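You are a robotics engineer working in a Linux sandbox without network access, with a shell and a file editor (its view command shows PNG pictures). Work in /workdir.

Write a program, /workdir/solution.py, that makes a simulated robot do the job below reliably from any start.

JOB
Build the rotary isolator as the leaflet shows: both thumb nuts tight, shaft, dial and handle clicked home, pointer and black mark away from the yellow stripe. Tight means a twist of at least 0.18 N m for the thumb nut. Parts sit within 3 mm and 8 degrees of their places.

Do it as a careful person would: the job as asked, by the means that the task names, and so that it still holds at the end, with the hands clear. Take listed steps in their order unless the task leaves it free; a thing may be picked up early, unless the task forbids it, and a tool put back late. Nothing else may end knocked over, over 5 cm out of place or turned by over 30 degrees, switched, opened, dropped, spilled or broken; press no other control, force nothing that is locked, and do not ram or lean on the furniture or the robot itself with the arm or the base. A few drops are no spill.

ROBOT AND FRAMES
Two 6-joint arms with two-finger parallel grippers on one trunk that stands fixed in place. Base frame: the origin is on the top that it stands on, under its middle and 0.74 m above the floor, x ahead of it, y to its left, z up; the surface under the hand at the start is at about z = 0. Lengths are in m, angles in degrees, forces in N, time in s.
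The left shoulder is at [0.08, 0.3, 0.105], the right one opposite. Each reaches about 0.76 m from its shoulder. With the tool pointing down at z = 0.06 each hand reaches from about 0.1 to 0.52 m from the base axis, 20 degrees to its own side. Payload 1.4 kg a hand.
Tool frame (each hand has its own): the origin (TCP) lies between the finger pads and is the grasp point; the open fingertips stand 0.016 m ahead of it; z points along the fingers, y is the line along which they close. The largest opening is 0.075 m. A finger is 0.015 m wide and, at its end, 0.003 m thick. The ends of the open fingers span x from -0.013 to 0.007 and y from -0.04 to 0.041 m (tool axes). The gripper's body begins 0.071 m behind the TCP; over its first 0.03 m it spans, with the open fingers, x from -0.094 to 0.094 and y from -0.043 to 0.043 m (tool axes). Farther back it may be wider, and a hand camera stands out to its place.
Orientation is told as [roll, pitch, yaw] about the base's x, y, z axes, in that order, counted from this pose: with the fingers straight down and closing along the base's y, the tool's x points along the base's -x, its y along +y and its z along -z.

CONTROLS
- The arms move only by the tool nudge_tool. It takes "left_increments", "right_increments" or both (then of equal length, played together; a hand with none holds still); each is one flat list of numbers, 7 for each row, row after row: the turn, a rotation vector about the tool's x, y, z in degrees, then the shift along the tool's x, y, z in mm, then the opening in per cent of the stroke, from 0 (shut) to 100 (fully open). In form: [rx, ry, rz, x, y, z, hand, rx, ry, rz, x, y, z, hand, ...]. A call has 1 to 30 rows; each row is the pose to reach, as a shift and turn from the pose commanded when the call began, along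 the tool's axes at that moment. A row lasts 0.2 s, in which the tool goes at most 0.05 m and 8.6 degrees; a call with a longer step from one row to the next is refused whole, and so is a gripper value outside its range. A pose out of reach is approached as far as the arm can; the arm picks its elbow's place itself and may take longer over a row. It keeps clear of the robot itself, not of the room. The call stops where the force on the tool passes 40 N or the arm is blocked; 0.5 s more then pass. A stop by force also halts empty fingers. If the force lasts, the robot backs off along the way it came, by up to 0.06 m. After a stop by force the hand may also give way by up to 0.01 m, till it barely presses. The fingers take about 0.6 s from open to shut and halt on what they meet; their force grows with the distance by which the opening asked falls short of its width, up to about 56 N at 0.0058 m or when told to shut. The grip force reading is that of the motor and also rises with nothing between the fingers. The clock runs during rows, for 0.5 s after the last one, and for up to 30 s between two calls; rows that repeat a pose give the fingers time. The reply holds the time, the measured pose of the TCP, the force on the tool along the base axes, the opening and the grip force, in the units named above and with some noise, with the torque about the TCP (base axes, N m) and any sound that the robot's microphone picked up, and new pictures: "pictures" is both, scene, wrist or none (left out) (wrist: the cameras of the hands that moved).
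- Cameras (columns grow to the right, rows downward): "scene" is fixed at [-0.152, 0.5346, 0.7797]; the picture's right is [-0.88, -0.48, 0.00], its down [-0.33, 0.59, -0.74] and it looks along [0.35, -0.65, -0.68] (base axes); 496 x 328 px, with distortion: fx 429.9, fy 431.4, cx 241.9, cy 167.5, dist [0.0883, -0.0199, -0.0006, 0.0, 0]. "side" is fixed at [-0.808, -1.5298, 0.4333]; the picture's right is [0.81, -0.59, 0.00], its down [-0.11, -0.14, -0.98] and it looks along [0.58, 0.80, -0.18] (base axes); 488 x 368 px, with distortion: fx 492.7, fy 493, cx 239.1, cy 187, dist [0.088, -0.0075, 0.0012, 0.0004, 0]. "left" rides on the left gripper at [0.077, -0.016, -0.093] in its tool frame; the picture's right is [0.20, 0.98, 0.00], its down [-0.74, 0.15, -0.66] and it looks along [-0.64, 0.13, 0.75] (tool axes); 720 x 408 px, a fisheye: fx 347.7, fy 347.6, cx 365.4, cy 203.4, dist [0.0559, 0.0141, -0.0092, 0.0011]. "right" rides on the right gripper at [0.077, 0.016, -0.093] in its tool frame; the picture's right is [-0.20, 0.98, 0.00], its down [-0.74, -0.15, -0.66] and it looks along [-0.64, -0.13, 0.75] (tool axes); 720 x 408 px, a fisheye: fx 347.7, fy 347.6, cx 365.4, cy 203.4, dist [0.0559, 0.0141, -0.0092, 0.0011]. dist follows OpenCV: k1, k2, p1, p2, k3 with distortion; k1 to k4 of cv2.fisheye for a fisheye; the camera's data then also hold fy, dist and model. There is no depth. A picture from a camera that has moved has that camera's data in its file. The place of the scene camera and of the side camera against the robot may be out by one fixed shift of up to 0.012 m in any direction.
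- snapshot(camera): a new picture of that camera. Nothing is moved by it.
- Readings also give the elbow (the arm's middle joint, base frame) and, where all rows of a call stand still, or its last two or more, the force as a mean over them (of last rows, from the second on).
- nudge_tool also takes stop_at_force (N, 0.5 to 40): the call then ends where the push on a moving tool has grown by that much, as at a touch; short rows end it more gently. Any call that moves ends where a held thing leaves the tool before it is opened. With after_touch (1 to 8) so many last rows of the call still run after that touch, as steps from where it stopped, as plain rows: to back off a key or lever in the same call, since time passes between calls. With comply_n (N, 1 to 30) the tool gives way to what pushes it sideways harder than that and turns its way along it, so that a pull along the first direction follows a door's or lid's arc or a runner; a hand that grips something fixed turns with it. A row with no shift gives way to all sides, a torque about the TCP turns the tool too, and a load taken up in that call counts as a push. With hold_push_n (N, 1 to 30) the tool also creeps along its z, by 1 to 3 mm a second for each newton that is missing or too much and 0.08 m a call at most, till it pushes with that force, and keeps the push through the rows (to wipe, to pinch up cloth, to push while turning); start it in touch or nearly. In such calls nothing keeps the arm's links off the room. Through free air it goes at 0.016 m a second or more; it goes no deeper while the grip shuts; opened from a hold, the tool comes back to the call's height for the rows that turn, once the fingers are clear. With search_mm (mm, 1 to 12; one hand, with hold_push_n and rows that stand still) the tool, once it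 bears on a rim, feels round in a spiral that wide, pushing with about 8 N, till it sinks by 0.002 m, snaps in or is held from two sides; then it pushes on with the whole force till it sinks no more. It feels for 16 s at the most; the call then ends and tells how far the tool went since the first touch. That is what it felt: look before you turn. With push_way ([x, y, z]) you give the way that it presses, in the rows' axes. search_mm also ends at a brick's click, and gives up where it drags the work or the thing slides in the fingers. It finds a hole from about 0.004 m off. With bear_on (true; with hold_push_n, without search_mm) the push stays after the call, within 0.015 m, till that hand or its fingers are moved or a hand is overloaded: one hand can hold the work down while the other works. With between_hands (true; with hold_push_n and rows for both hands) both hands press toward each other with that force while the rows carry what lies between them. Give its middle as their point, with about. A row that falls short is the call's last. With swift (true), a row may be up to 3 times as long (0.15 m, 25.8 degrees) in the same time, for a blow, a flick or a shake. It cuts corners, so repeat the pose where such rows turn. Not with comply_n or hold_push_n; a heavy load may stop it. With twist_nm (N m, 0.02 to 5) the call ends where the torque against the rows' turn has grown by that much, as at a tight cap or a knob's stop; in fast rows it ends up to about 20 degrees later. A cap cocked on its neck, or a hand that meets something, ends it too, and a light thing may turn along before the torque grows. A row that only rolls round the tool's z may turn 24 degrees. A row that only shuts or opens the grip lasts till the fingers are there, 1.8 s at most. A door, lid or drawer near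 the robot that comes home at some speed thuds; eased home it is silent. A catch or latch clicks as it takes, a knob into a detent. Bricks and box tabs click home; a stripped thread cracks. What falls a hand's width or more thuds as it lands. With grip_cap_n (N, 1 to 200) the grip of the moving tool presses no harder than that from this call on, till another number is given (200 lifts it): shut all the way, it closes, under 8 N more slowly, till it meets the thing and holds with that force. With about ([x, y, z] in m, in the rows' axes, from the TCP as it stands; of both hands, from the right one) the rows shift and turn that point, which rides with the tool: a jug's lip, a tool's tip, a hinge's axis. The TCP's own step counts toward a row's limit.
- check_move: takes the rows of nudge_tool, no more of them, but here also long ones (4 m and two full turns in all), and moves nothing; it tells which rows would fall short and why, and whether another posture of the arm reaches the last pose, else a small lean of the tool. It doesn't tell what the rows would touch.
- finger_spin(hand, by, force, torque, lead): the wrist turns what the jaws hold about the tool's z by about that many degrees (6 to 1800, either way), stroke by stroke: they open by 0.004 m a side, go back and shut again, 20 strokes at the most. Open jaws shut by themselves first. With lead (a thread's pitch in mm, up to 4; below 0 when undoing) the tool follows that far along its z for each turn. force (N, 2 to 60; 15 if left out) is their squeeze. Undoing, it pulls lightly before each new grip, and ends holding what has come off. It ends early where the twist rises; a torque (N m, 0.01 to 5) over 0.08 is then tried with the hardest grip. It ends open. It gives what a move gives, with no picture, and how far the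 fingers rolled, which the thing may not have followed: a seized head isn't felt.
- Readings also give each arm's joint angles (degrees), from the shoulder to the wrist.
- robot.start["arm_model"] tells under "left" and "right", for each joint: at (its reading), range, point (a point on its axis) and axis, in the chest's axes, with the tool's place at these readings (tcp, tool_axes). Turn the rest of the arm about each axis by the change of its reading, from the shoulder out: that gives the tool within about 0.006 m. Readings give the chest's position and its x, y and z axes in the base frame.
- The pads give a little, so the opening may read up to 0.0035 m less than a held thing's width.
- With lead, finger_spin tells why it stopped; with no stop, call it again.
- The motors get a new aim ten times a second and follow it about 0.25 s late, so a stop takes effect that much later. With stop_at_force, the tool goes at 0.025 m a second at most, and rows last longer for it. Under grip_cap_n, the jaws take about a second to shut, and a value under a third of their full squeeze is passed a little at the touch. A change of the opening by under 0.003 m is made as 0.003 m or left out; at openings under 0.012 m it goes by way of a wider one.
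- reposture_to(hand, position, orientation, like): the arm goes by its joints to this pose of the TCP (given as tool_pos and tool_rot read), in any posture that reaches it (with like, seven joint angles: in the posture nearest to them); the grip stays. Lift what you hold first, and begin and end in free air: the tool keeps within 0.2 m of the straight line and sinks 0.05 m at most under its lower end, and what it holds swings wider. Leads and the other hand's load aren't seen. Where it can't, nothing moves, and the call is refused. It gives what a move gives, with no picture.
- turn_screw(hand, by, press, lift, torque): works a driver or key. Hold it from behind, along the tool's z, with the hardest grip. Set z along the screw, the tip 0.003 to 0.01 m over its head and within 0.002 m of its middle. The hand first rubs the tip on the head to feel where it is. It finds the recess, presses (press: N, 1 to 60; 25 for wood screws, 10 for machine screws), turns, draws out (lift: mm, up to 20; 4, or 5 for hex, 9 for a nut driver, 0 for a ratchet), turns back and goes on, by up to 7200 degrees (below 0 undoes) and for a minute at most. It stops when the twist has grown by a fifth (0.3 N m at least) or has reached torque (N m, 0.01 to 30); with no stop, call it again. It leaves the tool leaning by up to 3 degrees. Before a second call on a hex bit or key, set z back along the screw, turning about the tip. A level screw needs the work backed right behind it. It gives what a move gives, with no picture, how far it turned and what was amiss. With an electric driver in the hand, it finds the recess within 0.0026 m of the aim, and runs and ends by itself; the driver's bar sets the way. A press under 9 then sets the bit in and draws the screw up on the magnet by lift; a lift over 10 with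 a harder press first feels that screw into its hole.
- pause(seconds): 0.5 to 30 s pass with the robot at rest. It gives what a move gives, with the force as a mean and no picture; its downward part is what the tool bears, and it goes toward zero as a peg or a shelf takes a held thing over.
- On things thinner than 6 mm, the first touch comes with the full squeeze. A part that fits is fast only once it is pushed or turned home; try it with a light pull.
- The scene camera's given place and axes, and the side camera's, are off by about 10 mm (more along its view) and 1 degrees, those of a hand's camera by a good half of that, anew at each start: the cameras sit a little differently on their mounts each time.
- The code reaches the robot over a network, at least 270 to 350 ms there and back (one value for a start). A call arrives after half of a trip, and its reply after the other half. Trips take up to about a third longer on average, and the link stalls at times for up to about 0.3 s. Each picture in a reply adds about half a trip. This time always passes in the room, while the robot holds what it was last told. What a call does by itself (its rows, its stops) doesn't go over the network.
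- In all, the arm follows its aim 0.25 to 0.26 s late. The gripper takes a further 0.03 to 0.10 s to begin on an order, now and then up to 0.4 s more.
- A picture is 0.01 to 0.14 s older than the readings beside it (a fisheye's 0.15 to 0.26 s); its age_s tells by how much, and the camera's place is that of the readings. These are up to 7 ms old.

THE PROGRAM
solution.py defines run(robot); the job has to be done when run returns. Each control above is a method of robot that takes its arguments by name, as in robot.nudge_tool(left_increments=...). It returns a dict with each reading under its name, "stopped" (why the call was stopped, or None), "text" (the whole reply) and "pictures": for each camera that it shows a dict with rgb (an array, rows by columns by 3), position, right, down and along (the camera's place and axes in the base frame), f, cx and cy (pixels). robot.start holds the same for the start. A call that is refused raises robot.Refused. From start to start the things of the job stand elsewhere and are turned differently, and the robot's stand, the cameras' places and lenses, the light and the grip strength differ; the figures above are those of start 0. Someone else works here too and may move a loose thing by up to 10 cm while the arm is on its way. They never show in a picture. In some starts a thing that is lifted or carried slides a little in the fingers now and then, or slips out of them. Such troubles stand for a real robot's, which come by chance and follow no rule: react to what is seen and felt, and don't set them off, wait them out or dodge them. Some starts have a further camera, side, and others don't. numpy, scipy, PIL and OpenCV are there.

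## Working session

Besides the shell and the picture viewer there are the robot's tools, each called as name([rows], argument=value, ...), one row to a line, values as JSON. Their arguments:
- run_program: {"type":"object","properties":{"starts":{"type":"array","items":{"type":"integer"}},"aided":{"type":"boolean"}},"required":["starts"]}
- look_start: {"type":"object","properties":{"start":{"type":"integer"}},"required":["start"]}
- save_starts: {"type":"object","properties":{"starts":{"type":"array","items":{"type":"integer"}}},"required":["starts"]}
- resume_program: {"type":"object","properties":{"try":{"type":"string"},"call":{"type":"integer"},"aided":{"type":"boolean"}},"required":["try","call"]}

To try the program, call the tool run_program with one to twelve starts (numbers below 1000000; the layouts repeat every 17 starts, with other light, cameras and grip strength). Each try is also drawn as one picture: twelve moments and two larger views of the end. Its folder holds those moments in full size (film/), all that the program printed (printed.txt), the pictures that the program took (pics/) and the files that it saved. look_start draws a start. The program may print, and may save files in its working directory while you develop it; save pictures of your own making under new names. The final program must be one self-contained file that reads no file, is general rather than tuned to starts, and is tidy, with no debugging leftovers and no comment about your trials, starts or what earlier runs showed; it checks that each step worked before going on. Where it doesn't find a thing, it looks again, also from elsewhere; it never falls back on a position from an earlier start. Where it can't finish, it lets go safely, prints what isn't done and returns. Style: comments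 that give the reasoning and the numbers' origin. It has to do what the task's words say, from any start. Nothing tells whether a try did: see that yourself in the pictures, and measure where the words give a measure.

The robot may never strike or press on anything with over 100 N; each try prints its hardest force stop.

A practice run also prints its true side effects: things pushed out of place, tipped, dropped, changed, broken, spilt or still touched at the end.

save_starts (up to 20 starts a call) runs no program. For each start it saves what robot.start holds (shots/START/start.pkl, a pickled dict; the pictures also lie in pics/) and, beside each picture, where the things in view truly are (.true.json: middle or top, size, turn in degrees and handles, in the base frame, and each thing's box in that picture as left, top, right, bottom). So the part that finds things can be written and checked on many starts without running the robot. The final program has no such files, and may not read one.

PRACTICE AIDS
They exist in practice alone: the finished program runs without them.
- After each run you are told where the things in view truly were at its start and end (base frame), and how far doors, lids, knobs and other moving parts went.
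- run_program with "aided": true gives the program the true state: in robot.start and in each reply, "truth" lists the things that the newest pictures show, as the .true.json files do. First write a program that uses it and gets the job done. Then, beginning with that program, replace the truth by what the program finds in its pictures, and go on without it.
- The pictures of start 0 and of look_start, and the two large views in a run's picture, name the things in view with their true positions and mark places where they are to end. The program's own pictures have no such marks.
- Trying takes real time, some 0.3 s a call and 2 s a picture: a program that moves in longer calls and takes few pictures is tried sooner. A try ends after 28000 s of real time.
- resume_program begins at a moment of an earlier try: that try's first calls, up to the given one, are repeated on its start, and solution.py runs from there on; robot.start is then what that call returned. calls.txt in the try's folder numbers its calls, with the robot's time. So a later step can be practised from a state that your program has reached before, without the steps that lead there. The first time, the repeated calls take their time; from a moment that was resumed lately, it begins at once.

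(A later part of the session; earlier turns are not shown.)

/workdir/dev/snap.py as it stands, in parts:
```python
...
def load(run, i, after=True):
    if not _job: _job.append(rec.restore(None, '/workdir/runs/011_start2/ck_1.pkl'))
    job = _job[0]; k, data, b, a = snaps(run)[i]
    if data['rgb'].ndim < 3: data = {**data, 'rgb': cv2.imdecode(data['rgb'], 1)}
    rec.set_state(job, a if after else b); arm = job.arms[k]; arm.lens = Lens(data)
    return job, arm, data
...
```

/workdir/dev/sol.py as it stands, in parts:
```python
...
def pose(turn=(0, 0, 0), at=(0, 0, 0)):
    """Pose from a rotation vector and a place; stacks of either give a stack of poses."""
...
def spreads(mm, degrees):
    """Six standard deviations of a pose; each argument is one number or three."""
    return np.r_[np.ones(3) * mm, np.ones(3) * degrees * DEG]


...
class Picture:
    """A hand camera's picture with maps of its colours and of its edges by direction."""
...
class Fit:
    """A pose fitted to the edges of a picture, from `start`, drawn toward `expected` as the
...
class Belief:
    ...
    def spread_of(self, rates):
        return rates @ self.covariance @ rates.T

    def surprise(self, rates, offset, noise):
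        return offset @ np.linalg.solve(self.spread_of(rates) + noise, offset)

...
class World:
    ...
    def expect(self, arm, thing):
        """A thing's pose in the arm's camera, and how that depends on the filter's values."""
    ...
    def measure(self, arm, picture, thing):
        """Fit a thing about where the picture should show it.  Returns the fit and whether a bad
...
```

View /workdir/v/a.png

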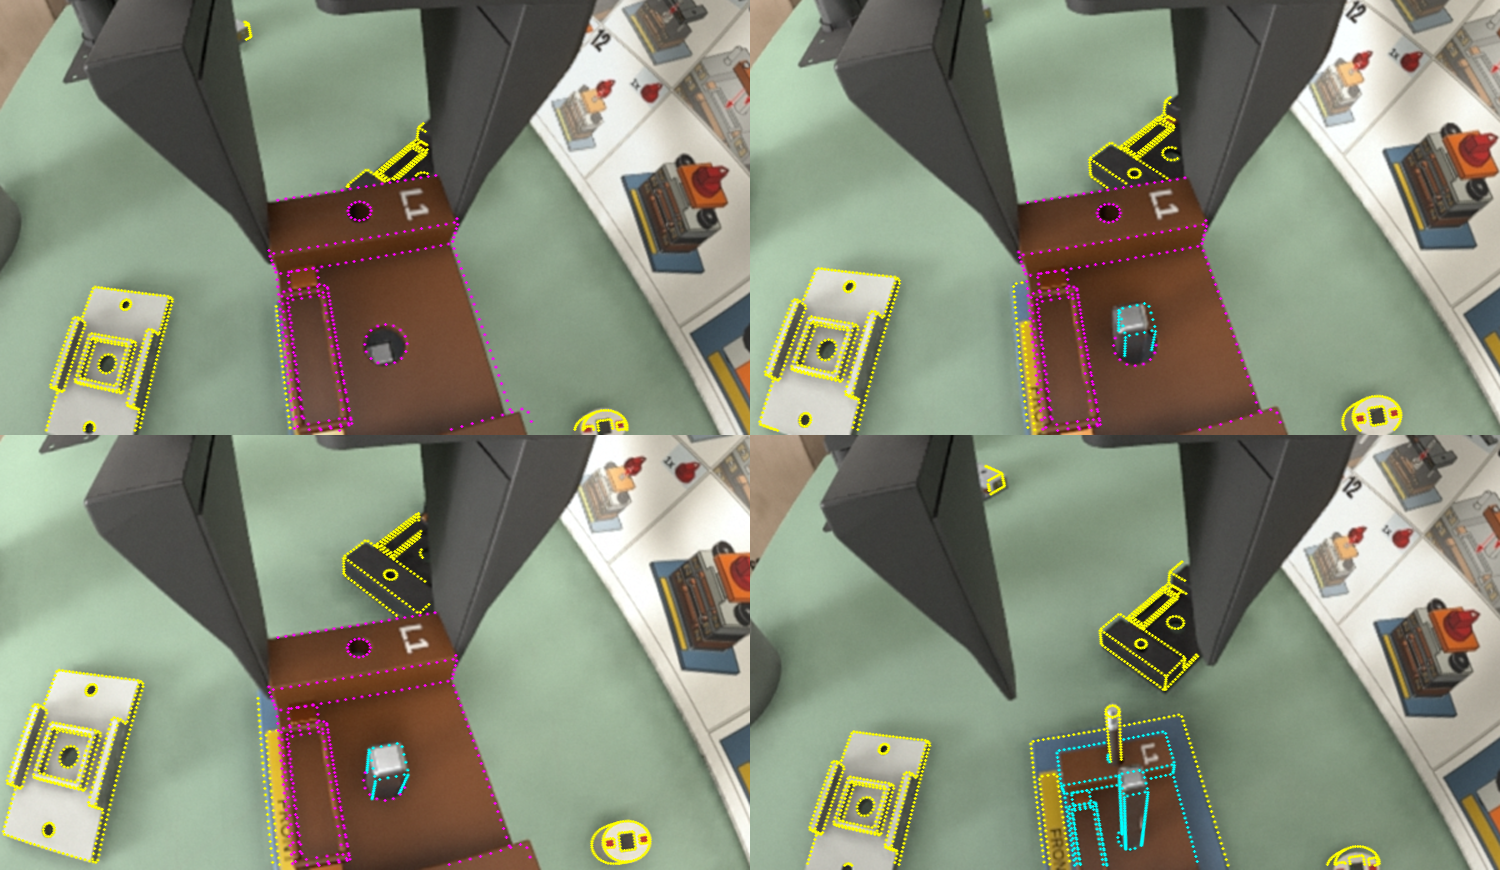

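```bash
cd /workdir/dev; export OMP_NUM_THREADS=1; cat > t70.py <<'EOF'
"""pictures before a 'can't be made out in the fingers': what the fit says against the belief, in the tool's frame"""
import sys, re, snap, rec, glob
from sol import *
rec.OUT[0] = open('/tmp/o.txt', 'w')
S = np.array([1, 1, 1, 57.3, 57.3, 57.3])
for f in sorted(sum((glob.glob(f'/workdir/runs/{r}*/dev.txt') for r in sys.argv[1:]), [])):
    run, pic, last = f.split('/')[-2], None, -9
    for l in open(f):
        if l.startswith('PIC'): pic = int(l.split()[1])
        if l.startswith('TROUBLE') and 'made out in the fingers' in l:
            job, arm, d = snap.load(run, pic, False); t = arm.held; p = Picture(d)
            fit, _ = job.measure(arm, p, t)
            if fit is None: print(run, pic, t.kind, 'no fit'); continue
            view, rates = job.expect(arm, t); sp = job.belief.surprise(rates, fit.offset, fit.noise)
            A = np.kron(np.eye(2), t.pose[:3, :3])
            loose = Fit(fit.sight, fit.view, view, np.diag(spreads(2, 3) ** 2))
            print(run[4:], pic, f'{t.kind:10s} g={fit.grade:.2f} e={fit.edge_merit:.2f} s={sp:.0f}', 'off', (A @ fit.offset * S).round(1), 'sd', (np.sqrt(np.diag(A @ (job.belief.spread_of(rates) + fit.noise) @ A.T)) * S).round(1), f'loose e={loose.edge_merit:.2f}', (A @ loose.offset * S).round(1))
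EOF
python t70.py 048 043 | cut -c1-200
```

```text
start72 42 cam        g=0.55 e=0.68 s=2 off [ 1.5  0.1 -1.5 -0.2 -0.4 -0.1] sd [1.3 0.6 1.5 1.9 1.8 1.8] loose e=0.69 [ 1.6  0.1 -1.7 -0.3 -0.5 -0.2]
start73 225 bridge     g=0.87 e=0.79 s=67 off [ 0.8 -0.1  1.2 -0.5  0.9 -0.8] sd [1.1 0.6 1.7 4.7 1.6 3. ] loose e=0.82 [ 0.6 -0.2  1.7 -1.1  1.  -1.2]
start73 226 bridge     g=0.86 e=0.78 s=73 off [ 1.3  0.1  0.6 -1.6  1.2 -1.5] sd [1.1 0.6 1.7 4.9 1.6 3.1] loose e=0.79 [ 1.1 -0.1  1.  -1.5  1.4 -1.5]
start73 227 bridge     g=0.86 e=0.79 s=72 off [ 1.2  0.   0.7 -1.1  1.3 -1.2] sd [1.1 0.6 1.7 4.9 1.6 3.1] loose e=0.80 [ 1.  -0.1  1.1 -1.5  1.4 -1.5]
start73 254 end plate  g=0.63 e=0.52 s=202 off [ 0.4  0.2  2.8 -0.2 -0.7  0. ] sd [0.4 0.2 0.6 0.8 0.5 0.3] loose e=0.62 [-0.1  0.1  3.8  0.  -1.5  0.1]
start73 255 end plate  g=0.66 e=0.55 s=227 off [ 0.4  0.2  2.8 -0.5 -0.7 -0. ] sd [0.3 0.2 0.6 0.7 0.4 0.3] loose e=0.63 [-0.2  0.1  3.8 -0.2 -1.5  0. ]
start73 256 end plate  g=0.65 e=0.54 s=229 off [ 0.3  0.2  2.9 -0.4 -0.8 -0. ] sd [0.3 0.2 0.6 0.7 0.4 0.3] loose e=0.64 [-0.1  0.1  3.8 -0.3 -1.5  0. ]
start75 33 brown deck g=0.62 e=0.45 s=53 off [-0.1  0.9  0.9  0.8 -0.9  0.6] sd [0.3 0.2 0.6 0.7 0.7 0.4] loose e=0.51 [ 0.3  0.9  1.   0.8 -2.1  0.6]
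start75 34 brown deck g=0.62 e=0.46 s=56 off [ 0.   0.9  0.8  0.7 -1.   0.6] sd [0.3 0.2 0.6 0.7 0.7 0.4] loose e=0.52 [ 0.4  0.9  0.9  0.7 -2.2  0.6]
start75 35 brown deck g=0.62 e=0.45 s=58 off [ 0.   0.9  0.9  0.8 -1.2  0.6] sd [0.3 0.2 0.6 0.7 0.7 0.4] loose e=0.51 [ 0.3  0.9  1.   0.9 -2.   0.6]
start75 167 bridge     g=0.77 e=0.67 s=61 off [-0.4 -0.1 -0.6 -0.1  2.7  0.3] sd [0.7 0.3 0.9 2.6 1.8 1.9] loose e=0.80 [-0.3 -0.1 -0.7  0.2  3.7  0.5]
start77 154 bridge     g=0.81 e=0.71 s=46 off [-0.1  0.2 -1.  -1.7  1.2 -0.8] sd [1.2 0.6 1.6 3.3 1.4 2.4] loose e=0.74 [ 0.2  0.3 -1.4 -2.3  1.6 -1.1]
start77 218 bridge     g=0.85 e=0.79 s=67 off [-0.4  0.  -0.9 -0.6  1.2 -0.4] sd [0.9 0.5 1.3 3.1 1.5 2.1] loose e=0.81 [-0.1  0.1 -1.2 -1.3  1.6 -0.8]
start77 225 bridge     g=0.83 e=0.76 s=50 off [-0.2  0.1 -0.8 -1.3  2.1 -0.6] sd [0.9 0.5 1.3 3.  1.6 2.1] loose e=0.82 [ 0.1  0.2 -1.2 -2.   2.6 -1.1]
start79 148 nut        g=0.73 e=0.66 s=64 off [ 1.6 -0.  -0.1  0.1 -0.1 -3.8] sd [0.8 0.5 0.9 1.9 1.4 3.6] loose e=0.69 [ 1.6 -0.1 -0.1  0.2 -0.1 -5.3]
start79 149 nut        g=0.73 e=0.67 s=63 off [ 1.5 -0.   0.   0.  -0.3 -3.1] sd [0.8 0.4 0.9 1.8 1.5 3.4] loose e=0.71 [ 1.5 -0.  -0.   0.1 -0.4 -5. ]
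start79 150 nut        g=0.74 e=0.68 s=66 off [ 1.6 -0.  -0.   0.1 -0.2 -4.5] sd [0.8 0.4 0.9 1.8 1.5 3.5] loose e=0.73 [ 1.5 -0.  -0.   0.  -0.3 -6.3]
start102 97 grey deck  g=0.69 e=0.56 s=47 off [ 0.6  0.2  0.7  0.   1.2 -0. ] sd [0.6 0.2 0.7 0.5 0.3 0.4] loose e=0.57 [0.7 0.3 0.5 0.2 1.3 0.1]
start112 56 bridge     g=0.53 e=0.70 s=4 off [-1.3 -1.   2.4  3.6  2.6  2.9] sd [1.6 1.8 2.  8.2 1.8 7. ] loose e=0.75 [-1.9 -1.2  3.3  3.3  3.5  2.9]
start112 57 bridge     g=0.53 e=0.71 s=5 off [-0.8 -0.5  1.8  0.9  3.1  0.7] sd [1.6 1.8 1.9 7.7 1.8 6.7] loose e=0.79 [-0.7 -0.4  1.9  0.5  4.1  0.4]
start115 117 end plate  g=0.71 e=0.72 s=53 off [-0.5 -0.3  2.2 -0.1 -1.6 -0.3] sd [0.3 0.2 0.5 0.7 0.4 0.3] loose e=0.73 [-0.5 -0.3  2.3 -0.2 -1.7 -0.3]
start115 118 end plate  g=0.73 e=0.73 s=55 off [-0.5 -0.3  2.2 -0.1 -1.7 -0.3] sd [0.3 0.2 0.5 0.7 0.4 0.3] loose e=0.74 [-0.5 -0.3  2.4 -0.2 -1.8 -0.4]
start120 120 end plate  g=0.61 e=0.59 s=78 off [ 0.1 -0.2  1.9 -0.1 -1.7 -0.1] sd [0.4 0.2 0.6 0.7 0.4 0.3] loose e=0.61 [-0.  -0.3  2.1 -0.  -2.  -0.2]
start120 121 end plate  g=0.61 e=0.58 s=78 off [ 0.1 -0.2  1.9 -0.  -1.7 -0.2] sd [0.4 0.2 0.6 0.7 0.4 0.3] loose e=0.60 [-0.  -0.3  2.1  0.1 -2.  -0.2]
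start120 122 end plate  g=0.62 e=0.60 s=80 off [ 0.1 -0.2  1.9  0.  -1.8 -0.1] sd [0.4 0.2 0.6 0.7 0.4 0.3] loose e=0.61 [-0.1 -0.3  2.2  0.1 -2.  -0.1]
start121 26 brown deck g=0.66 e=0.52 s=64 off [ 0.2  0.9  0.6  0.1 -1.1  0.3] sd [0.3 0.1 0.7 0.8 0.8 0.4] loose e=0.54 [-0.   0.9  1.2  0.6 -2.2  0.4]
start121 28 brown deck g=0.65 e=0.50 s=49 off [-0.3  0.7  1.1  0.4 -1.5  0.5] sd [0.3 0.1 0.6 0.8 0.7 0.3] loose e=0.52 [-0.3  0.7  1.2  0.7 -1.7  0.4]
start121 29 brown deck g=0.65 e=0.50 s=49 off [-0.3  0.7  1.   0.4 -1.4  0.5] sd [0.3 0.1 0.6 0.8 0.7 0.3] loose e=0.52 [-0.3  0.6  1.2  0.7 -1.7  0.5]
```

```bash
cd /workdir/runs; for r in 100 107 115 122; do echo == $r; grep -E "^(PIC|STEP|TROUBLE|move|fetch|at |feel|press|fitted|sink)" 048_start$r/dev.txt | sed -n '/STEP  *shaft 0/,/STEP  *brown deck 0/p' | awk '/^PIC/{p=$2;next}{print p, $0}' | cut -c1-105 | uniq | head -$([ $r = 100 ] && echo 48 || echo 26); done
```

```text
== 100
 STEP  shaft 0
 fetch  shaft ((0.0, 90, 10, 0, 0, 0), np.float64(1.4))
18 at  [ 0.15  0.21 86.77 -0.07 -0.48 -0.43]
19 sink  [-0.16 -0.34  0.39] [1.6 1.8 1.7] None
19 at  [-0.11  0.04  2.4  -0.14 -0.28 -0.05]
19 sink  [-0.68  0.05  1.98] [1.9 1.4 3.7] None
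19 sink  [-0.46  0.12  0.9 ] [0.  0.8 5.1] None
19 at  [ 0.45  0.33  0.91 -0.14 -0.37 -0.02]
19 press  4 [-0.42 -0.24 -0.66] [ 0.9  0.9 10.3] 
19 press  7 [-0.82 -0.05 -1.16] [ 0.1 -0.8 15. ] 
19 press  9 [-1.13  0.03 -1.76] [-0.2 -0.5 17.2] 
19 press  11 [-1.23  0.02 -2.05] [-1.7 -1.8 21. ] 
19 press  13 [-0.91 -0.89 -2.62] [-1.7 -0.9 25.8] 
19 press  15 [-1.99 -1.12 -4.64] [-1.3 -1.4 26.6] 
19 TROUBLE  the shaft does not click home
19 STEP  shaft 1
20 at  [ 0.18 -0.5  84.97  0.1  -0.1  -0.02]
21 sink  [-0.23 -0.26  1.23] [1.9 1.  0.4] None
21 sink  [ 0.28 -0.27  0.75] [0.3 0.4 1. ] None
21 at  [-0.11 -0.35  2.75 -0.08 -0.21 -0.12]
21 sink  [-0.14  0.12  2.44] [0.  0.7 0.8] None
21 sink  [ 0.18 -0.2   1.45] [ 0.4 -0.1  4.7] None
21 sink  [-0.43  0.3   1.23] [0.2 0.  5.4] None
21 at  [ 0.48  0.36  1.24 -0.08 -0.21 -0.02]
21 press  4 [ 0.1 -0.  -0.1] [-0.3  1.6  5.5] 
21 press  7 [-0.4   0.18 -1.2 ] [ 1.3  1.1 12.1] 
21 press  9 [-0.19 -0.23 -1.58] [ 0.1  0.6 15.4] 
21 press  11 [-0.7  -0.25 -2.07] [-0.5 -1.6 19.9] 
21 press  13 [-0.8  -0.36 -2.36] [-1.  -1.6 22.6] 
21 press  15 [-0.88 -0.48 -3.67] [-1.9 -3.1 24.4] 
21 TROUBLE  the shaft does not click home
21 STEP  shaft 2
22 at  [-1.3   1.6  87.25  0.16  0.1  -0.11]
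23 sink  [ 0.67 -0.11  0.92] [-1.   0.1  1.5] None
23 at  [-0.15 -0.75  2.92 -0.1   0.05  0.03]
23 sink  [ 1.18 -0.43  1.53] [-0.2  0.1  5.1] None
23 at  [-0.48 -1.27  1.54 -0.1   0.05  0.03]
23 press  4 [-0.09 -0.21 -0.69] [-0.9 -1.1  6.2] 
23 press  7 [-0.18 -0.23 -1.59] [-0.8  0.6 16.7] 
23 press  9 [-0.07 -0.55 -1.96] [-2.7  0.6 20.2] 
23 press  11 [-0.79 -0.47 -2.45] [-0.8 -1.  24.6] 
23 press  13 [-1.99 -0.7  -4.05] [-1.7 -1.7 25.4] 
23 press  15 [-2.06 -1.13 -6.05] [-2.7 -2.6 25.8] 
23 TROUBLE  the shaft does not click home
23 STEP  shaft 3
23 move  shaft right (0, 0, 0, 0, 0, 0) 1.88 [ 364. -166.] 106.97
24 sink  [-0.32 -0.34  1.53] [-1.  -0.5  4.6] None
24 sink  [-0.12 -0.35  1.25] [-1.8 -0.9  7.6] None
== 107
 STEP  shaft 0
 fetch  shaft ((0.0, 90, 10, 0, 0, 0), np.float64(1.2))
18 at  [ 0.89  0.78 86.69 -0.12 -0.25  0.05]
19 sink  [-2.56 -0.69  2.17] [-0.7 -1.6  4.5] None
19 sink  [-2.66 -0.7   1.87] [ 1.6 -1.  10.1] None
19 at  [-1.09  3.18  3.87  0.5   0.33  0.15]
19 feel  [-2.5 -2.2  5.4] the right tool went since the first touch: [-0.0004, 0.0004, 0.0001]
20 at  [-1.04  3.31  4.16  0.62  0.72  0.35]
20 sink  [-2.89 -0.9   3.41] [ 0.5  0.  16.6] None
20 at  [-1.39  3.33  3.41  0.43  0.42  0.32]
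20 press  4 [-0.5   0.4   0.01] [ 1.2 -0.3 17.7] 
20 press  7 [-0.81 -0.2  -0.8 ] [ 0.8 -1.7 23.5] 
20 press  9 [-0.8  -0.25 -3.1 ] [-0.1 -2.9 24.1] 
20 press  11 [-1.91 -0.95 -4.69] [ 0.8 -2.  27.3] 
20 press  13 [-1.11 -1.14 -5.67] [ 0.7 -1.2 28.5] 
20 press  15 [ 4.24 -0.38 -8.05] [ 0.4 -0.2 26.4] 
20 TROUBLE  the shaft does not click home
20 STEP  shaft 1
21 at  [-0.66  5.71 87.33  1.29 -0.5   0.23]
22 sink  [-0.06 -1.89  0.92] [-1.5 -1.3 -1.7] None
22 at  [-2.2   0.52  2.89  0.43  0.28 -0.24]
22 sink  [-0.26 -1.41  2.34] [-1. -2.  6.] None
22 at  [-1.82  0.81  2.3   0.52  0.37 -0.09]
22 press  4 [ 0.48 -1.05 -0.49] [-2.3 -0.9 10.5] 
22 press  7 [ 1.19 -0.87 -1.23] [-3.3 -1.1 18. ] 
22 press  9 [ 2.39 -0.8  -1.92] [-2.8 -0.8 21.4] 
== 115
 STEP  shaft 0
 fetch  shaft ((0.0, 90, 0, 0, 0, 0), np.float64(0.9))
18 at  [-0.51  0.74 86.28  0.03  0.04  0.02]
19 sink  [-1.79 -1.03  1.95] [0.3 0.1 5.6] None
19 at  [-1.3   2.35  3.93  0.64  0.3  -0.  ]
19 feel  [-2.7 -1.3  0.5] the right tool went since the first touch: [-0.0003, 0.0006, 0.0001]
20 at  [-1.24  2.78  4.15  0.81  0.88  0.12]
20 sink  [-2.48 -0.93  3.58] [ 2.6  0.5 12.7] None
20 at  [-1.29  2.92  3.57  0.52  0.38 -0.23]
20 press  4 [-0.2  -0.09 -0.09] [ 2.2  0.3 13.2] 
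20 press  7 [-0.89 -0.18 -0.57] [ 2.  -1.1 21.8] 
20 press  9 [-2.46 -0.77 -2.14] [ 2.6 -0.7 25. ] 
20 press  11 [-2.64 -0.77 -3.23] [ 1.7 -2.1 27.6] 
20 press  13 [-3.22 -0.87 -4.42] [ 2.3 -1.3 29.4] 
20 press  15 [-2.23 -0.59 -6.05] [ 3.  -2.4 32.7] 
20 TROUBLE  the shaft does not click home
20 STEP  shaft 1
21 at  [ 0.65  0.75 85.83  0.05 -0.11 -0.2 ]
22 sink  [0.05 0.05 1.08] [-0.3 -0.5  0. ] None
22 sink  [0.25 0.04 0.07] [-0.2 -0.3  0.2] None
22 at  [ 0.1  -0.7   2.09 -0.5  -0.05  0.13]
22 sink  [0.64 0.24 1.45] [-0.4 -0.9  3.2] None
22 sink  [ 0.85 -0.44  1.16] [ 2.9  0.2 10.1] None
22 at  [-0.39 -1.39  1.18 -0.61 -0.06  0.13]
22 press  4 [ 0.5  -0.52 -3.17] [ 0.8 -0.1  0.9] 
22 press  7 [ 0.4  -0.62 -3.97] [1.6 0.3 8. ] 
== 122
 STEP  shaft 0
 fetch  shaft ((0.0, 90, 0, 0, 0, 0), np.float64(1.1))
19 at  [ 0.74 -0.34 86.11 -0.09 -0.13  0.08]
20 sink  [-2.7  -0.88  3.01] [ 3.6  2.  12.5] None
20 at  [-1.11  3.16  5.01  0.6   0.14  0.43]
20 feel  [ 0.5 -0.9  4.1] the right tool went since the first touch: [0.0001, 0.0005, 0.0]
21 at  [-0.87  2.68  5.39  0.74  0.54  1.78]
21 TROUBLE  the shaft does not go on
21 STEP  shaft 1
22 at  [ 0.26 -0.78 87.01 -0.22  0.07  0.05]
23 sink  [0.35 0.67 0.67] [-1.   0.6  2.1] None
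23 at  [ 0.64 -0.04  2.67  0.34  0.04 -0.14]
23 sink  [0.5  0.16 0.77] [0.4 1.  1.3] None
23 at  [ 0.14 -0.29  0.77  0.24  0.05 -0.24]
23 press  4 [-0.39  0.21 -1.2 ] [-0.2  0.  11.3] 
23 press  7 [-0.58  0.49 -2.61] [ 1.8  1.1 15.8] heard: snap
25 fitted  True [ 0.1  -0.24 -0.33  0.18 -0.18 -1.57] []
25 STEP  brown deck 0
```

```bash
cd /workdir/dev; export OMP_NUM_THREADS=1; grep -E "^(PIC|STEP|TROUBLE|move|fetch|held|at |feel|press|fitted|sink|  shaft|  base)" ../runs/048_start100/dev.txt | sed -n '/STEP  *shaft 0/,/STEP  *brown deck 0/p' | awk '/^PIC/{p=$2;next} p==17||p==19||p==21||p>=26 {print p, $0}' | cut -c1-105 | uniq | grep -v "press  [479] \|press  1[13]" | head -70; python snap.py 048_start100 19,30 200,20,560,408 2
```

```text
17   shaft          r m=0.82 e=0.76 b=0.97 k=0.77 n=113 r=135 0.69 0.49
17 held  [   7.52    0.01   49.86 -118.66 -118.88   17.15]
19   shaft          r m=0.81 e=0.77 b=0.91 k=0.73 n=113 r=135 0.55 0.49
19   base           r m=0.69 e=0.53 b=0.91 k=0.74 n=200 r=151 2.97 0.71
19 held  [   7.59    0.01   49.53 -119.62 -119.23   17.15]
19 sink  [-0.16 -0.34  0.39] [1.6 1.8 1.7] None
19 held  [   7.59    0.01   49.53 -119.62 -119.23   17.15]
19 at  [-0.11  0.04  2.4  -0.14 -0.28 -0.05]
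19 sink  [-0.68  0.05  1.98] [1.9 1.4 3.7] None
19 held  [   7.59    0.01   49.53 -119.62 -119.23   17.15]
19 sink  [-0.46  0.12  0.9 ] [0.  0.8 5.1] None
19 held  [   7.59    0.01   49.53 -119.62 -119.23   17.15]
19 at  [ 0.45  0.33  0.91 -0.14 -0.37 -0.02]
19 press  15 [-1.99 -1.12 -4.64] [-1.3 -1.4 26.6] 
19 TROUBLE  the shaft does not click home
19 STEP  shaft 1
21   shaft          r m=0.82 e=0.79 b=0.93 k=0.74 n=113 r=135 0.72 0.49
21   base           r m=0.73 e=0.54 b=0.93 k=0.91 n=208 r=153 2.5 0.73
21 held  [   7.62   -0.02   49.48 -119.82 -119.14   17.27]
21 sink  [-0.23 -0.26  1.23] [1.9 1.  0.4] None
21 held  [   7.62   -0.02   49.48 -119.82 -119.14   17.27]
21 sink  [ 0.28 -0.27  0.75] [0.3 0.4 1. ] None
21 held  [   7.62   -0.02   49.48 -119.82 -119.14   17.27]
21 at  [-0.11 -0.35  2.75 -0.08 -0.21 -0.12]
21 sink  [-0.14  0.12  2.44] [0.  0.7 0.8] None
21 held  [   7.62   -0.02   49.48 -119.82 -119.14   17.27]
21 sink  [ 0.18 -0.2   1.45] [ 0.4 -0.1  4.7] None
21 held  [   7.62   -0.02   49.48 -119.82 -119.14   17.27]
21 sink  [-0.43  0.3   1.23] [0.2 0.  5.4] None
21 held  [   7.62   -0.02   49.48 -119.82 -119.14   17.27]
21 at  [ 0.48  0.36  1.24 -0.08 -0.21 -0.02]
21 press  15 [-0.88 -0.48 -3.67] [-1.9 -3.1 24.4] 
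21 TROUBLE  the shaft does not click home
21 STEP  shaft 2
26   base           r m=0.74 e=0.56 b=0.88 k=0.99 n=187 r=297 3.9 0.64
26   shaft          r m=0.76 e=0.71 b=0.87 k=0.69 n=229 r=215 2.46 1.0
27   base           r m=0.75 e=0.59 b=0.87 k=0.98 n=182 r=281 4.21 0.63
27   shaft          r m=0.73 e=0.70 b=0.82 k=0.65 n=229 r=197 2.1 1.0
28   shaft          r m=0.73 e=0.59 b=0.95 k=0.76 n=124 r=136 1.42 0.54
28   base           r m=0.70 e=0.55 b=0.82 k=0.91 n=184 r=285 10.03 0.63
28 held  [   7.81    0.01   49.93   -0.71 -169.96    0.01]
29   shaft          r m=0.79 e=0.68 b=0.97 k=0.77 n=120 r=135 0.85 0.52
29   base           r m=0.84 e=0.73 b=0.92 k=0.99 n=91 r=223 1.68 0.33
29 held  [   7.75    0.01   50.01   -0.31 -170.05    0.13]
29 at  [ 0.66  0.04 86.88 -0.14 -0.44  0.35]
30   shaft          r m=0.79 e=0.69 b=0.97 k=0.77 n=106 r=136 0.58 0.46
30   base           r m=0.78 e=0.63 b=0.88 k=0.99 n=142 r=153 4.45 0.52
30 held  [   7.73   -0.     50.07   -0.19 -169.92    0.18]
30 sink  [-0.58  0.24  0.72] [1.  1.5 0.7] None
30 held  [   7.73   -0.     50.07   -0.19 -169.92    0.18]
30 at  [ 0.26  0.65  2.72  0.07 -0.02  0.27]
30 sink  [-0.29  0.62  2.12] [ 0.  -0.1 -0.4] None
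30 held  [   7.73   -0.     50.07   -0.19 -169.92    0.18]
30 sink  [-0.18  0.09  0.43] [1.  1.  1.5] None
30 held  [   7.73   -0.     50.07   -0.19 -169.92    0.18]
30 at  [ 0.11  0.15  0.43 -0.03 -0.02  0.25]
31   base           r m=0.66 e=0.54 b=0.89 k=0.61 n=129 r=158 4.95 0.48
31   shaft          r m=0.77 e=0.63 b=0.98 k=0.78 n=161 r=149 4.07 0.7
32   base           r m=0.72 e=0.66 b=0.93 k=0.56 n=113 r=221 1.54 0.41
32   shaft          r m=0.81 e=0.72 b=0.98 k=0.78 n=161 r=212 2.77 0.7
32 fitted  True [-0.52 -0.01 -0.13  0.18  1.32  1.03] []
32 STEP  brown deck 0
217
```

View /workdir/v/a.png

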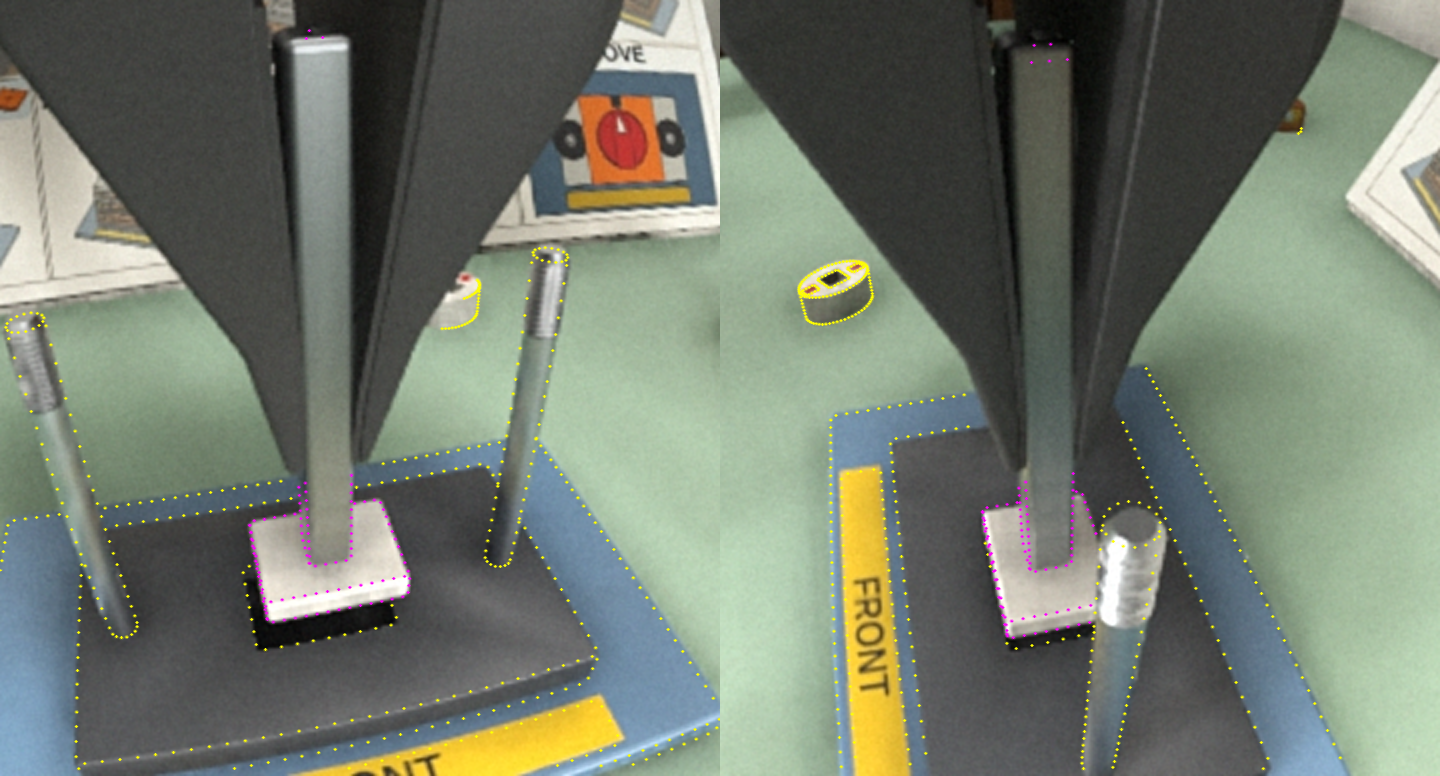

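```bash
cd /workdir/dev; cat > t71.py <<'EOF'
"""presses: kind, grip, offset before, depth and force at the end, outcome"""
import sys, re, glob, numpy as np, collections
rows = []
for f in sorted(sum((glob.glob(f'/workdir/runs/{r}*/dev.txt') for r in sys.argv[2:]), [])):
    run = f.split('/')[-2]; kind = grip = at = None; pr = []
    def flush():
        if pr and kind == sys.argv[1]: rows.append((run, grip, at, list(pr)))
        pr.clear()
    for l in open(f):
        if l.startswith('press'):
            v = [float(x) for x in re.findall(r'-?\d+\.?\d*', l.split('heard')[0].split('stopped')[0])][:7]; pr.append((v, 'snap' in l)); continue
        if l.startswith(('CALL', 'held')): continue
        flush()
        if l.startswith('STEP'): kind = l.split()[1]
        if l.startswith('fetch') and '((' in l: grip = l.split('((')[1].split(')')[0].split(', ')[1:3]
        if l.startswith('at '): at = [float(x) for x in re.findall(r'-?\d+\.?\d*', l)]
ok = [r for r in rows if r[3][-1][1]]
print(len(rows), len(ok), 'snap depth', collections.Counter(r[3][-1][0][0] for r in ok), 'force before snap', np.percentile([max(p[0][6] for p in r[3]) for r in ok], [5, 50, 95, 100]), 'z', np.percentile([r[2][2] for r in ok], [0, 5, 50, 95, 100]))
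print('by grip', {k: (sum(r[3][-1][1] for r in rows if tuple(r[1]) == k), sum(tuple(r[1]) == k for r in rows)) for k in sorted({tuple(r[1]) for r in rows})})
for r in rows:
    if not r[3][-1][1]: print(r[0], int(r[0].split('start')[1]) % 17, r[1], np.round(r[2], 1), [(round(p[0][3], 1), round(p[0][6])) for p in r[3]])
EOF
python t71.py shaft 03 04 | cut -c1-220; python t71.py dial 03 04 | cut -c1-220;  python t71.py handle 03 04 | cut -c1-220
```

```text
71 62 snap depth Counter({7.0: 41, 9.0: 12, 4.0: 6, 11.0: 2, 13.0: 1}) force before snap [13.7   16.85  20.975 22.5  ] z [-1.02  -0.126  0.645  1.618  3.29 ]
57 41 snap depth Counter({9.0: 19, 7.0: 10, 11.0: 7, 13.0: 5}) force before snap [17.9 21.  23.3 23.9] z [-0.01  0.07  0.67  2.27  3.02]
by grip {('0', '0'): (28, 28), ('0', '10'): (1, 1), ('180', '-30'): (3, 5), ('180', '0'): (5, 7), ('270', '10'): (3, 3), ('270', '20'): (1, 13)}
036_start45 11 ['180', '-30'] [-0.6 -0.9  2.2 -0.4  0.1 -0.1] [(-0.2, 8), (-0.9, 16), (-2.3, 17), (-3.7, 20), (-4.4, 27), (-4.7, 24)]
037_start32 15 ['270', '20'] [-0.2 -0.2  0.8  0.1  0.3 -0.2] [(-0.8, 9), (-1.2, 14), (-1.5, 18), (-1.7, 20), (-2.4, 24), (-3.5, 25)]
037_start32 15 ['270', '20'] [-0.1 -0.2  0.2 -0.3 -0.2 -0.1] [(-0.8, 12), (-1.3, 17), (-1.7, 21), (-2.1, 23), (-4.0, 25), (-5.5, 27)]
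037_start32 15 ['270', '20'] [-0.3 -0.1  0.5 -0.1  0.1  0.4] [(-1.0, 11), (-1.4, 18), (-1.6, 20), (-2.4, 24), (-4.3, 26), (-5.6, 26)]
037_start32 15 ['270', '20'] [-0.3 -0.6 -0.  -0.1 -0.1 -0.4] [(-0.4, 12), (-1.2, 19), (-1.5, 22), (-2.4, 23), (-4.0, 26), (-6.1, 26)]
037_start32 15 ['270', '20'] [ 0.3  0.6  0.7 -0.   0.1 -0.1] [(-0.5, 5), (-1.3, 14), (-1.6, 17), (-2.0, 20), (-2.1, 23), (-3.8, 25)]
037_start32 15 ['270', '20'] [-0.4  0.3  0.8  0.3  0.1 -0.2] [(-0.8, 11), (-1.2, 14), (-1.6, 19), (-1.9, 22), (-2.7, 24), (-4.9, 26)]
037_start32 15 ['270', '20'] [-0.8 -0.3  0.5  0.1  0.4  0. ] [(-0.4, 11), (-1.1, 17), (-1.5, 21), (-1.6, 23), (-3.3, 25), (-5.7, 26)]
037_start32 15 ['270', '20'] [-0.1  0.2  0.4  0.2  0.4 -0. ] [(-0.2, 11), (-0.6, 14), (-0.8, 17), (-1.4, 23), (-2.5, 25), (-4.2, 26)]
037_start32 15 ['270', '20'] [ 0.3  0.4  0.1 -0.2 -0.   0.2] [(-0.4, 11), (-1.0, 17), (-1.2, 20), (-1.9, 23), (-3.0, 26), (-5.3, 25)]
037_start32 15 ['270', '20'] [-0.8 -0.9  0.5 -0.1  0.1 -0.2] [(-1.0, 13), (-1.5, 18), (-1.7, 19), (-2.4, 23), (-4.2, 25), (-5.7, 26)]
037_start32 15 ['270', '20'] [ 1.8 -2.2  3.1 -0.1 -0.5  0.6] [(-0.1, 11), (-3.2, 6), (-3.6, 10), (-4.0, 16), (-4.4, 20), (-4.8, 23)]
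037_start32 15 ['270', '20'] [ 0.5  0.9  0.7 -0.1 -0.2  0.1] [(-0.3, 8), (-1.0, 13), (-1.5, 17), (-2.1, 21), (-3.4, 26), (-4.6, 26)]
039_start46 12 ['180', '0'] [-1.3 -2.7  3.2 -0.9  0.3  0.1] [(-0.2, 9), (-0.5, 14), (-0.8, 21), (-1.4, 22), (-2.6, 26), (-3.6, 26)]
039_start46 12 ['180', '0'] [-1.8 -2.7  2.8 -0.8 -0.2  0.3] [(-0.2, 12), (-0.6, 20), (-1.0, 21), (-2.3, 24), (-3.3, 26), (-4.9, 28)]
039_start62 11 ['180', '-30'] [-1.4 -0.9  1.5 -0.3  0.7 -0.1] [(-0.9, 12), (-1.3, 17), (-1.7, 19), (-2.1, 20), (-2.5, 20), (-3.1, 20)]
45 41 snap depth Counter({7.0: 23, 9.0: 11, 11.0: 5, 13.0: 1, 15.0: 1}) force before snap [14.2 17.8 22.2 22.3] z [-0.02  0.11  0.6   1.14  5.87]
by grip {('0', '0'): (12, 12), ('180', '-10'): (1, 1), ('180', '0'): (1, 1), ('180', '30'): (1, 1), ('270', '-10'): (2, 2), ('270', '0'): (13, 14), ('270', '10'): (4, 4), ('45', '-30'): (2, 2), ('90', '-10'): (2, 5), ('9
037_start51 0 ['270', '0'] [-0.6  0.7  0.8  0.5 -0.1 -0.1] [(-0.9, 15), (-1.4, 22), (-3.0, 26), (-4.0, 28), (-5.2, 34)]
039_start32 15 ['90', '-10'] [ 0.6 -0.2  5.1  0.2  0.4 -0.1] [(-3.3, 0), (-4.8, 3), (-5.5, 7), (-6.3, 9), (-6.7, 10), (-7.2, 14)]
039_start32 15 ['90', '-10'] [ 0.4  1.6  5.   1.  -0.1 -0.2] [(-2.6, 2), (-4.4, 1), (-5.8, 8), (-6.1, 9), (-6.9, 14), (-7.2, 15)]
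048_start117 15 ['90', '-10'] [ 0.8  0.3  5.1  0.2  0.6 -0.2] [(-3.4, 1), (-4.9, 4), (-5.5, 7), (-6.0, 9), (-6.6, 11), (-7.2, 16)]Traceback (most recent call last):
  File "/workdir/dev/t71.py", line 19, in <module>
    print('by grip', {k: (sum(r[3][-1][1] for r in rows if tuple(r[1]) == k), sum(tuple(r[1]) == k for r in rows)) for k in sorted({tuple(r[1]) for r in rows})})
                                                                                                                                    ~~~~~^^^^^^
TypeError: 'NoneType' object is not iterable
```

```bash
cd /workdir/dev; cat > t72.py <<'EOF'
"""drops: calls and pictures since the pick, and the clock"""
import sys, re, glob, pickle, numpy as np
for f in sorted(sum((glob.glob(f'/workdir/runs/{r}*/dev.txt') for r in sys.argv[1:]), [])):
    run = f.split('/')[-2]
    try: log = pickle.load(open(f.replace('dev.txt', 'log.pkl'), 'rb'))
    except Exception: continue
    lines = open(f).read().split('\n')
    if not lines[0].startswith('PIC 0 call 0'): continue
    call = 0; ats = 0
    for l in lines:
        if l.startswith('PIC'): call = int(l.split()[3])
        if l.startswith('CALL'): call = int(l.split()[1])
        if l.startswith('shut'): shut = call; ats = 0
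        if l.startswith('at '): ats += 1
        if l.startswith('STEP'): kind = l[5:].strip()
        if l.startswith('TROUBLE') and ('left the tool' in l or 'slipped' in l):
            side = 'left' if 'left_increments' in log[call][1] else 'right'
            p = [np.array(o[side + '_tool_pos']) * 1000 for _, _, o in log[shut:call + 1] if side + '_tool_pos' in o]
            c = [o['clock'] for _, _, o in log[shut:call + 1] if 'clock' in o]
            print(run, f'{kind:14s}', 'at', ats, 'calls', call - shut, f'{c[-1] - c[0]:.0f}s', 'from', p[0].round(), 'to', p[-1].round(), l[9:30])
EOF
python t72.py 02 03 04 | cut -c1-150
```

```text
028_start31 black deck 0   at 0 calls 7 13s from [285.  84.  45.] to [323.  15.  82.] the right arm was sto
028_start31 grey deck 0    at 0 calls 6 10s from [455. 175.  37.] to [456. 174.  47.] the left arm was stop
028_start33 bridge 0       at 5 calls 20 38s from [ 185. -115.   33.] to [ 276. -147.   75.] the right arm was sto
028_start34 cam 0          at 0 calls 8 13s from [ 128. -474.   36.] to [ 237. -373.  104.] the right arm was sto
036_start43 brown deck 0   at 0 calls 6 11s from [411.  -5.  40.] to [410.  -7.  42.] the right arm was sto
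036_start43 cam 0          at 0 calls 8 14s from [ 415. -375.   31.] to [ 403. -307.   71.] the right arm was sto
036_start45 brown deck 1   at 0 calls 8 15s from [121. -23.  40.] to [189. -71.  93.] the right arm was sto
036_start49 brown deck 0   at 0 calls 6 10s from [372.  55.  37.] to [374.  54.  48.] the right arm was sto
036_start49 grey deck 0    at 0 calls 5 11s from [152. -23.  43.] to [247.   1. 144.] the right arm was sto
037_start43 brown deck 0   at 0 calls 6 10s from [290.   8.  38.] to [292.  11.  46.] the right arm was sto
037_start55 cam 0          at 0 calls 6 12s from [ 149. -169.   35.] to [ 194. -158.  102.] the right arm was sto
037_start55 handle 0       at 0 calls 7 13s from [ 353. -474.   47.] to [ 381. -323.  106.] the right arm was sto
039_start58 bridge 4       at 0 calls 6 9s from [ 206. -310.   37.] to [ 200. -304.   50.] the right arm was sto
039_start62 bridge 2       at 0 calls 6 10s from [ 158. -113.   36.] to [ 157. -112.   50.] the right arm was sto
043_start72 brown deck 0   at 0 calls 6 13s from [180. -13.  41.] to [218. -14.  92.] the right arm was sto
043_start72 brown deck 1   at 0 calls 6 13s from [188.  -3.  43.] to [273.   1. 110.] the right arm was sto
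043_start73 end plate 0    at 0 calls 6 18s from [311.  57.  41.] to [ 403. -110.  238.] the right arm was sto
043_start75 bridge 0       at 0 calls 7 12s from [ 238. -527.   38.] to [ 312. -436.   83.] the right arm was sto
043_start78 brown deck 0   at 0 calls 6 12s from [ 89. 139.  40.] to [143. 101.  78.] the right arm was sto
043_start81 nut 0          at 5 calls 86 209s from [ 317. -608.   36.] to [ 307. -241.   85.] the right arm was sto
043_start86 shaft 0        at 0 calls 6 15s from [ 185. -242.  113.] to [ 317. -178.  141.] the right arm was sto
047_start103 get 0          at 0 calls 5 11s from [ 185. -240.  114.] to [ 186. -240.  120.] the right arm was sto
048_start102 black deck 0   at 0 calls 6 10s from [284.  82.  44.] to [283.  81.  52.] the black deck slippe
048_start102 cam 0          at 0 calls 6 11s from [ 128. -474.   36.] to [ 197. -432.   78.] the right arm was sto
048_start115 grey deck 0    at 0 calls 5 12s from [289.  96.  39.] to [326. -49. 117.] the right arm was sto
```

```bash
cd /workdir; ls; ls dev dev/src; wc -l dev/src/*.py; cat dev/cfg.json; cat dev/ed.py
```

```text
dev
pics
runs
shots
solution.py
start0
v
dev:
__pycache__
baseM.pkl
build.sh
cal.pkl
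calfit.py
calmodel.py
cfg.json
deckV.pkl
dimfit.py
drive.py
ds.py
ds2.py
ds3.py
ds4.py
e1.py
e2.py
e3.py
e4.py
e5.py
ed.py
ex.py
exps.py
fake.py
fingfit.py
fingfit2.py
fitparts.py
fk.sh
fr.py
fr2.py
kin.py
lg.sh
lg2.sh
lim.py
lim10.py
lim11.py
lim12.py
lim2.py
lim3.py
lim4.py
lim5.py
lim6.py
lim7.py
lim8.py
lim9.py
m0.py
mkfinal.py
mont.py
parts.py
raw.py
rec.py
replay.py
rp.sh
show.py
snap.py
sol.py
src
src_028
src_036
src_037
src_039
src_043
t1.py
t10.py
t11.py
t12.py
t13.py
t14.py
t15.py
t16.py
t17.py
t18.py
t19.py
t2.py
t20.py
t21.py
t22.py
t23.py
t24.py
t25.py
t26.py
t27.py
t28.py
t29.py
t3.py
t30.py
t31.py
t32.py
t33.py
t34.py
t35.py
t36.py
t37.py
t38.py
t39.py
t4.py
t40.py
t41.py
t42.py
t43.py
t44.py
t45.py
t46.py
t47.py
t48.py
t49.py
t5.py
t50.py
t51.py
t52.py
t53.py
t54.py
t55.py
t6.py
t60.py
t61.py
t62.py
t63.py
t64.py
t65.py
t66.py
t67.py
t68.py
t69.py
t7.py
t70.py
t71.py
t72.py
t8.py
t9.py
truth.py
vis.py
walls.py

dev/src:
a_maths.py
b_shapes.py
c_arm.py
d_picture.py
e_world.py
f_moves.py
g_hands.py
h_job.py
i_nuts.py
j_run.py
   100 dev/src/a_maths.py
   249 dev/src/b_shapes.py
   205 dev/src/c_arm.py
   236 dev/src/d_picture.py
   501 dev/src/e_world.py
   360 dev/src/f_moves.py
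   390 dev/src/g_hands.py
   258 dev/src/h_job.py
   115 dev/src/i_nuts.py
    76 dev/src/j_run.py
  2490 total
{}
def sub(f,pairs):
    s=open('/workdir/dev/src/'+f).read()
    for a,b in pairs:
        assert s.count(a)==1,(f,a,s.count(a))
        s=s.replace(a,b)
    open('/workdir/dev/src/'+f,'w').write(s)
def cut(f,a,b,new):
    s=open('/workdir/dev/src/'+f).read(); i=s.index(a); j=s.index(b,i) if b else len(s)
    open('/workdir/dev/src/'+f,'w').write(s[:i]+new+s[j:])
```

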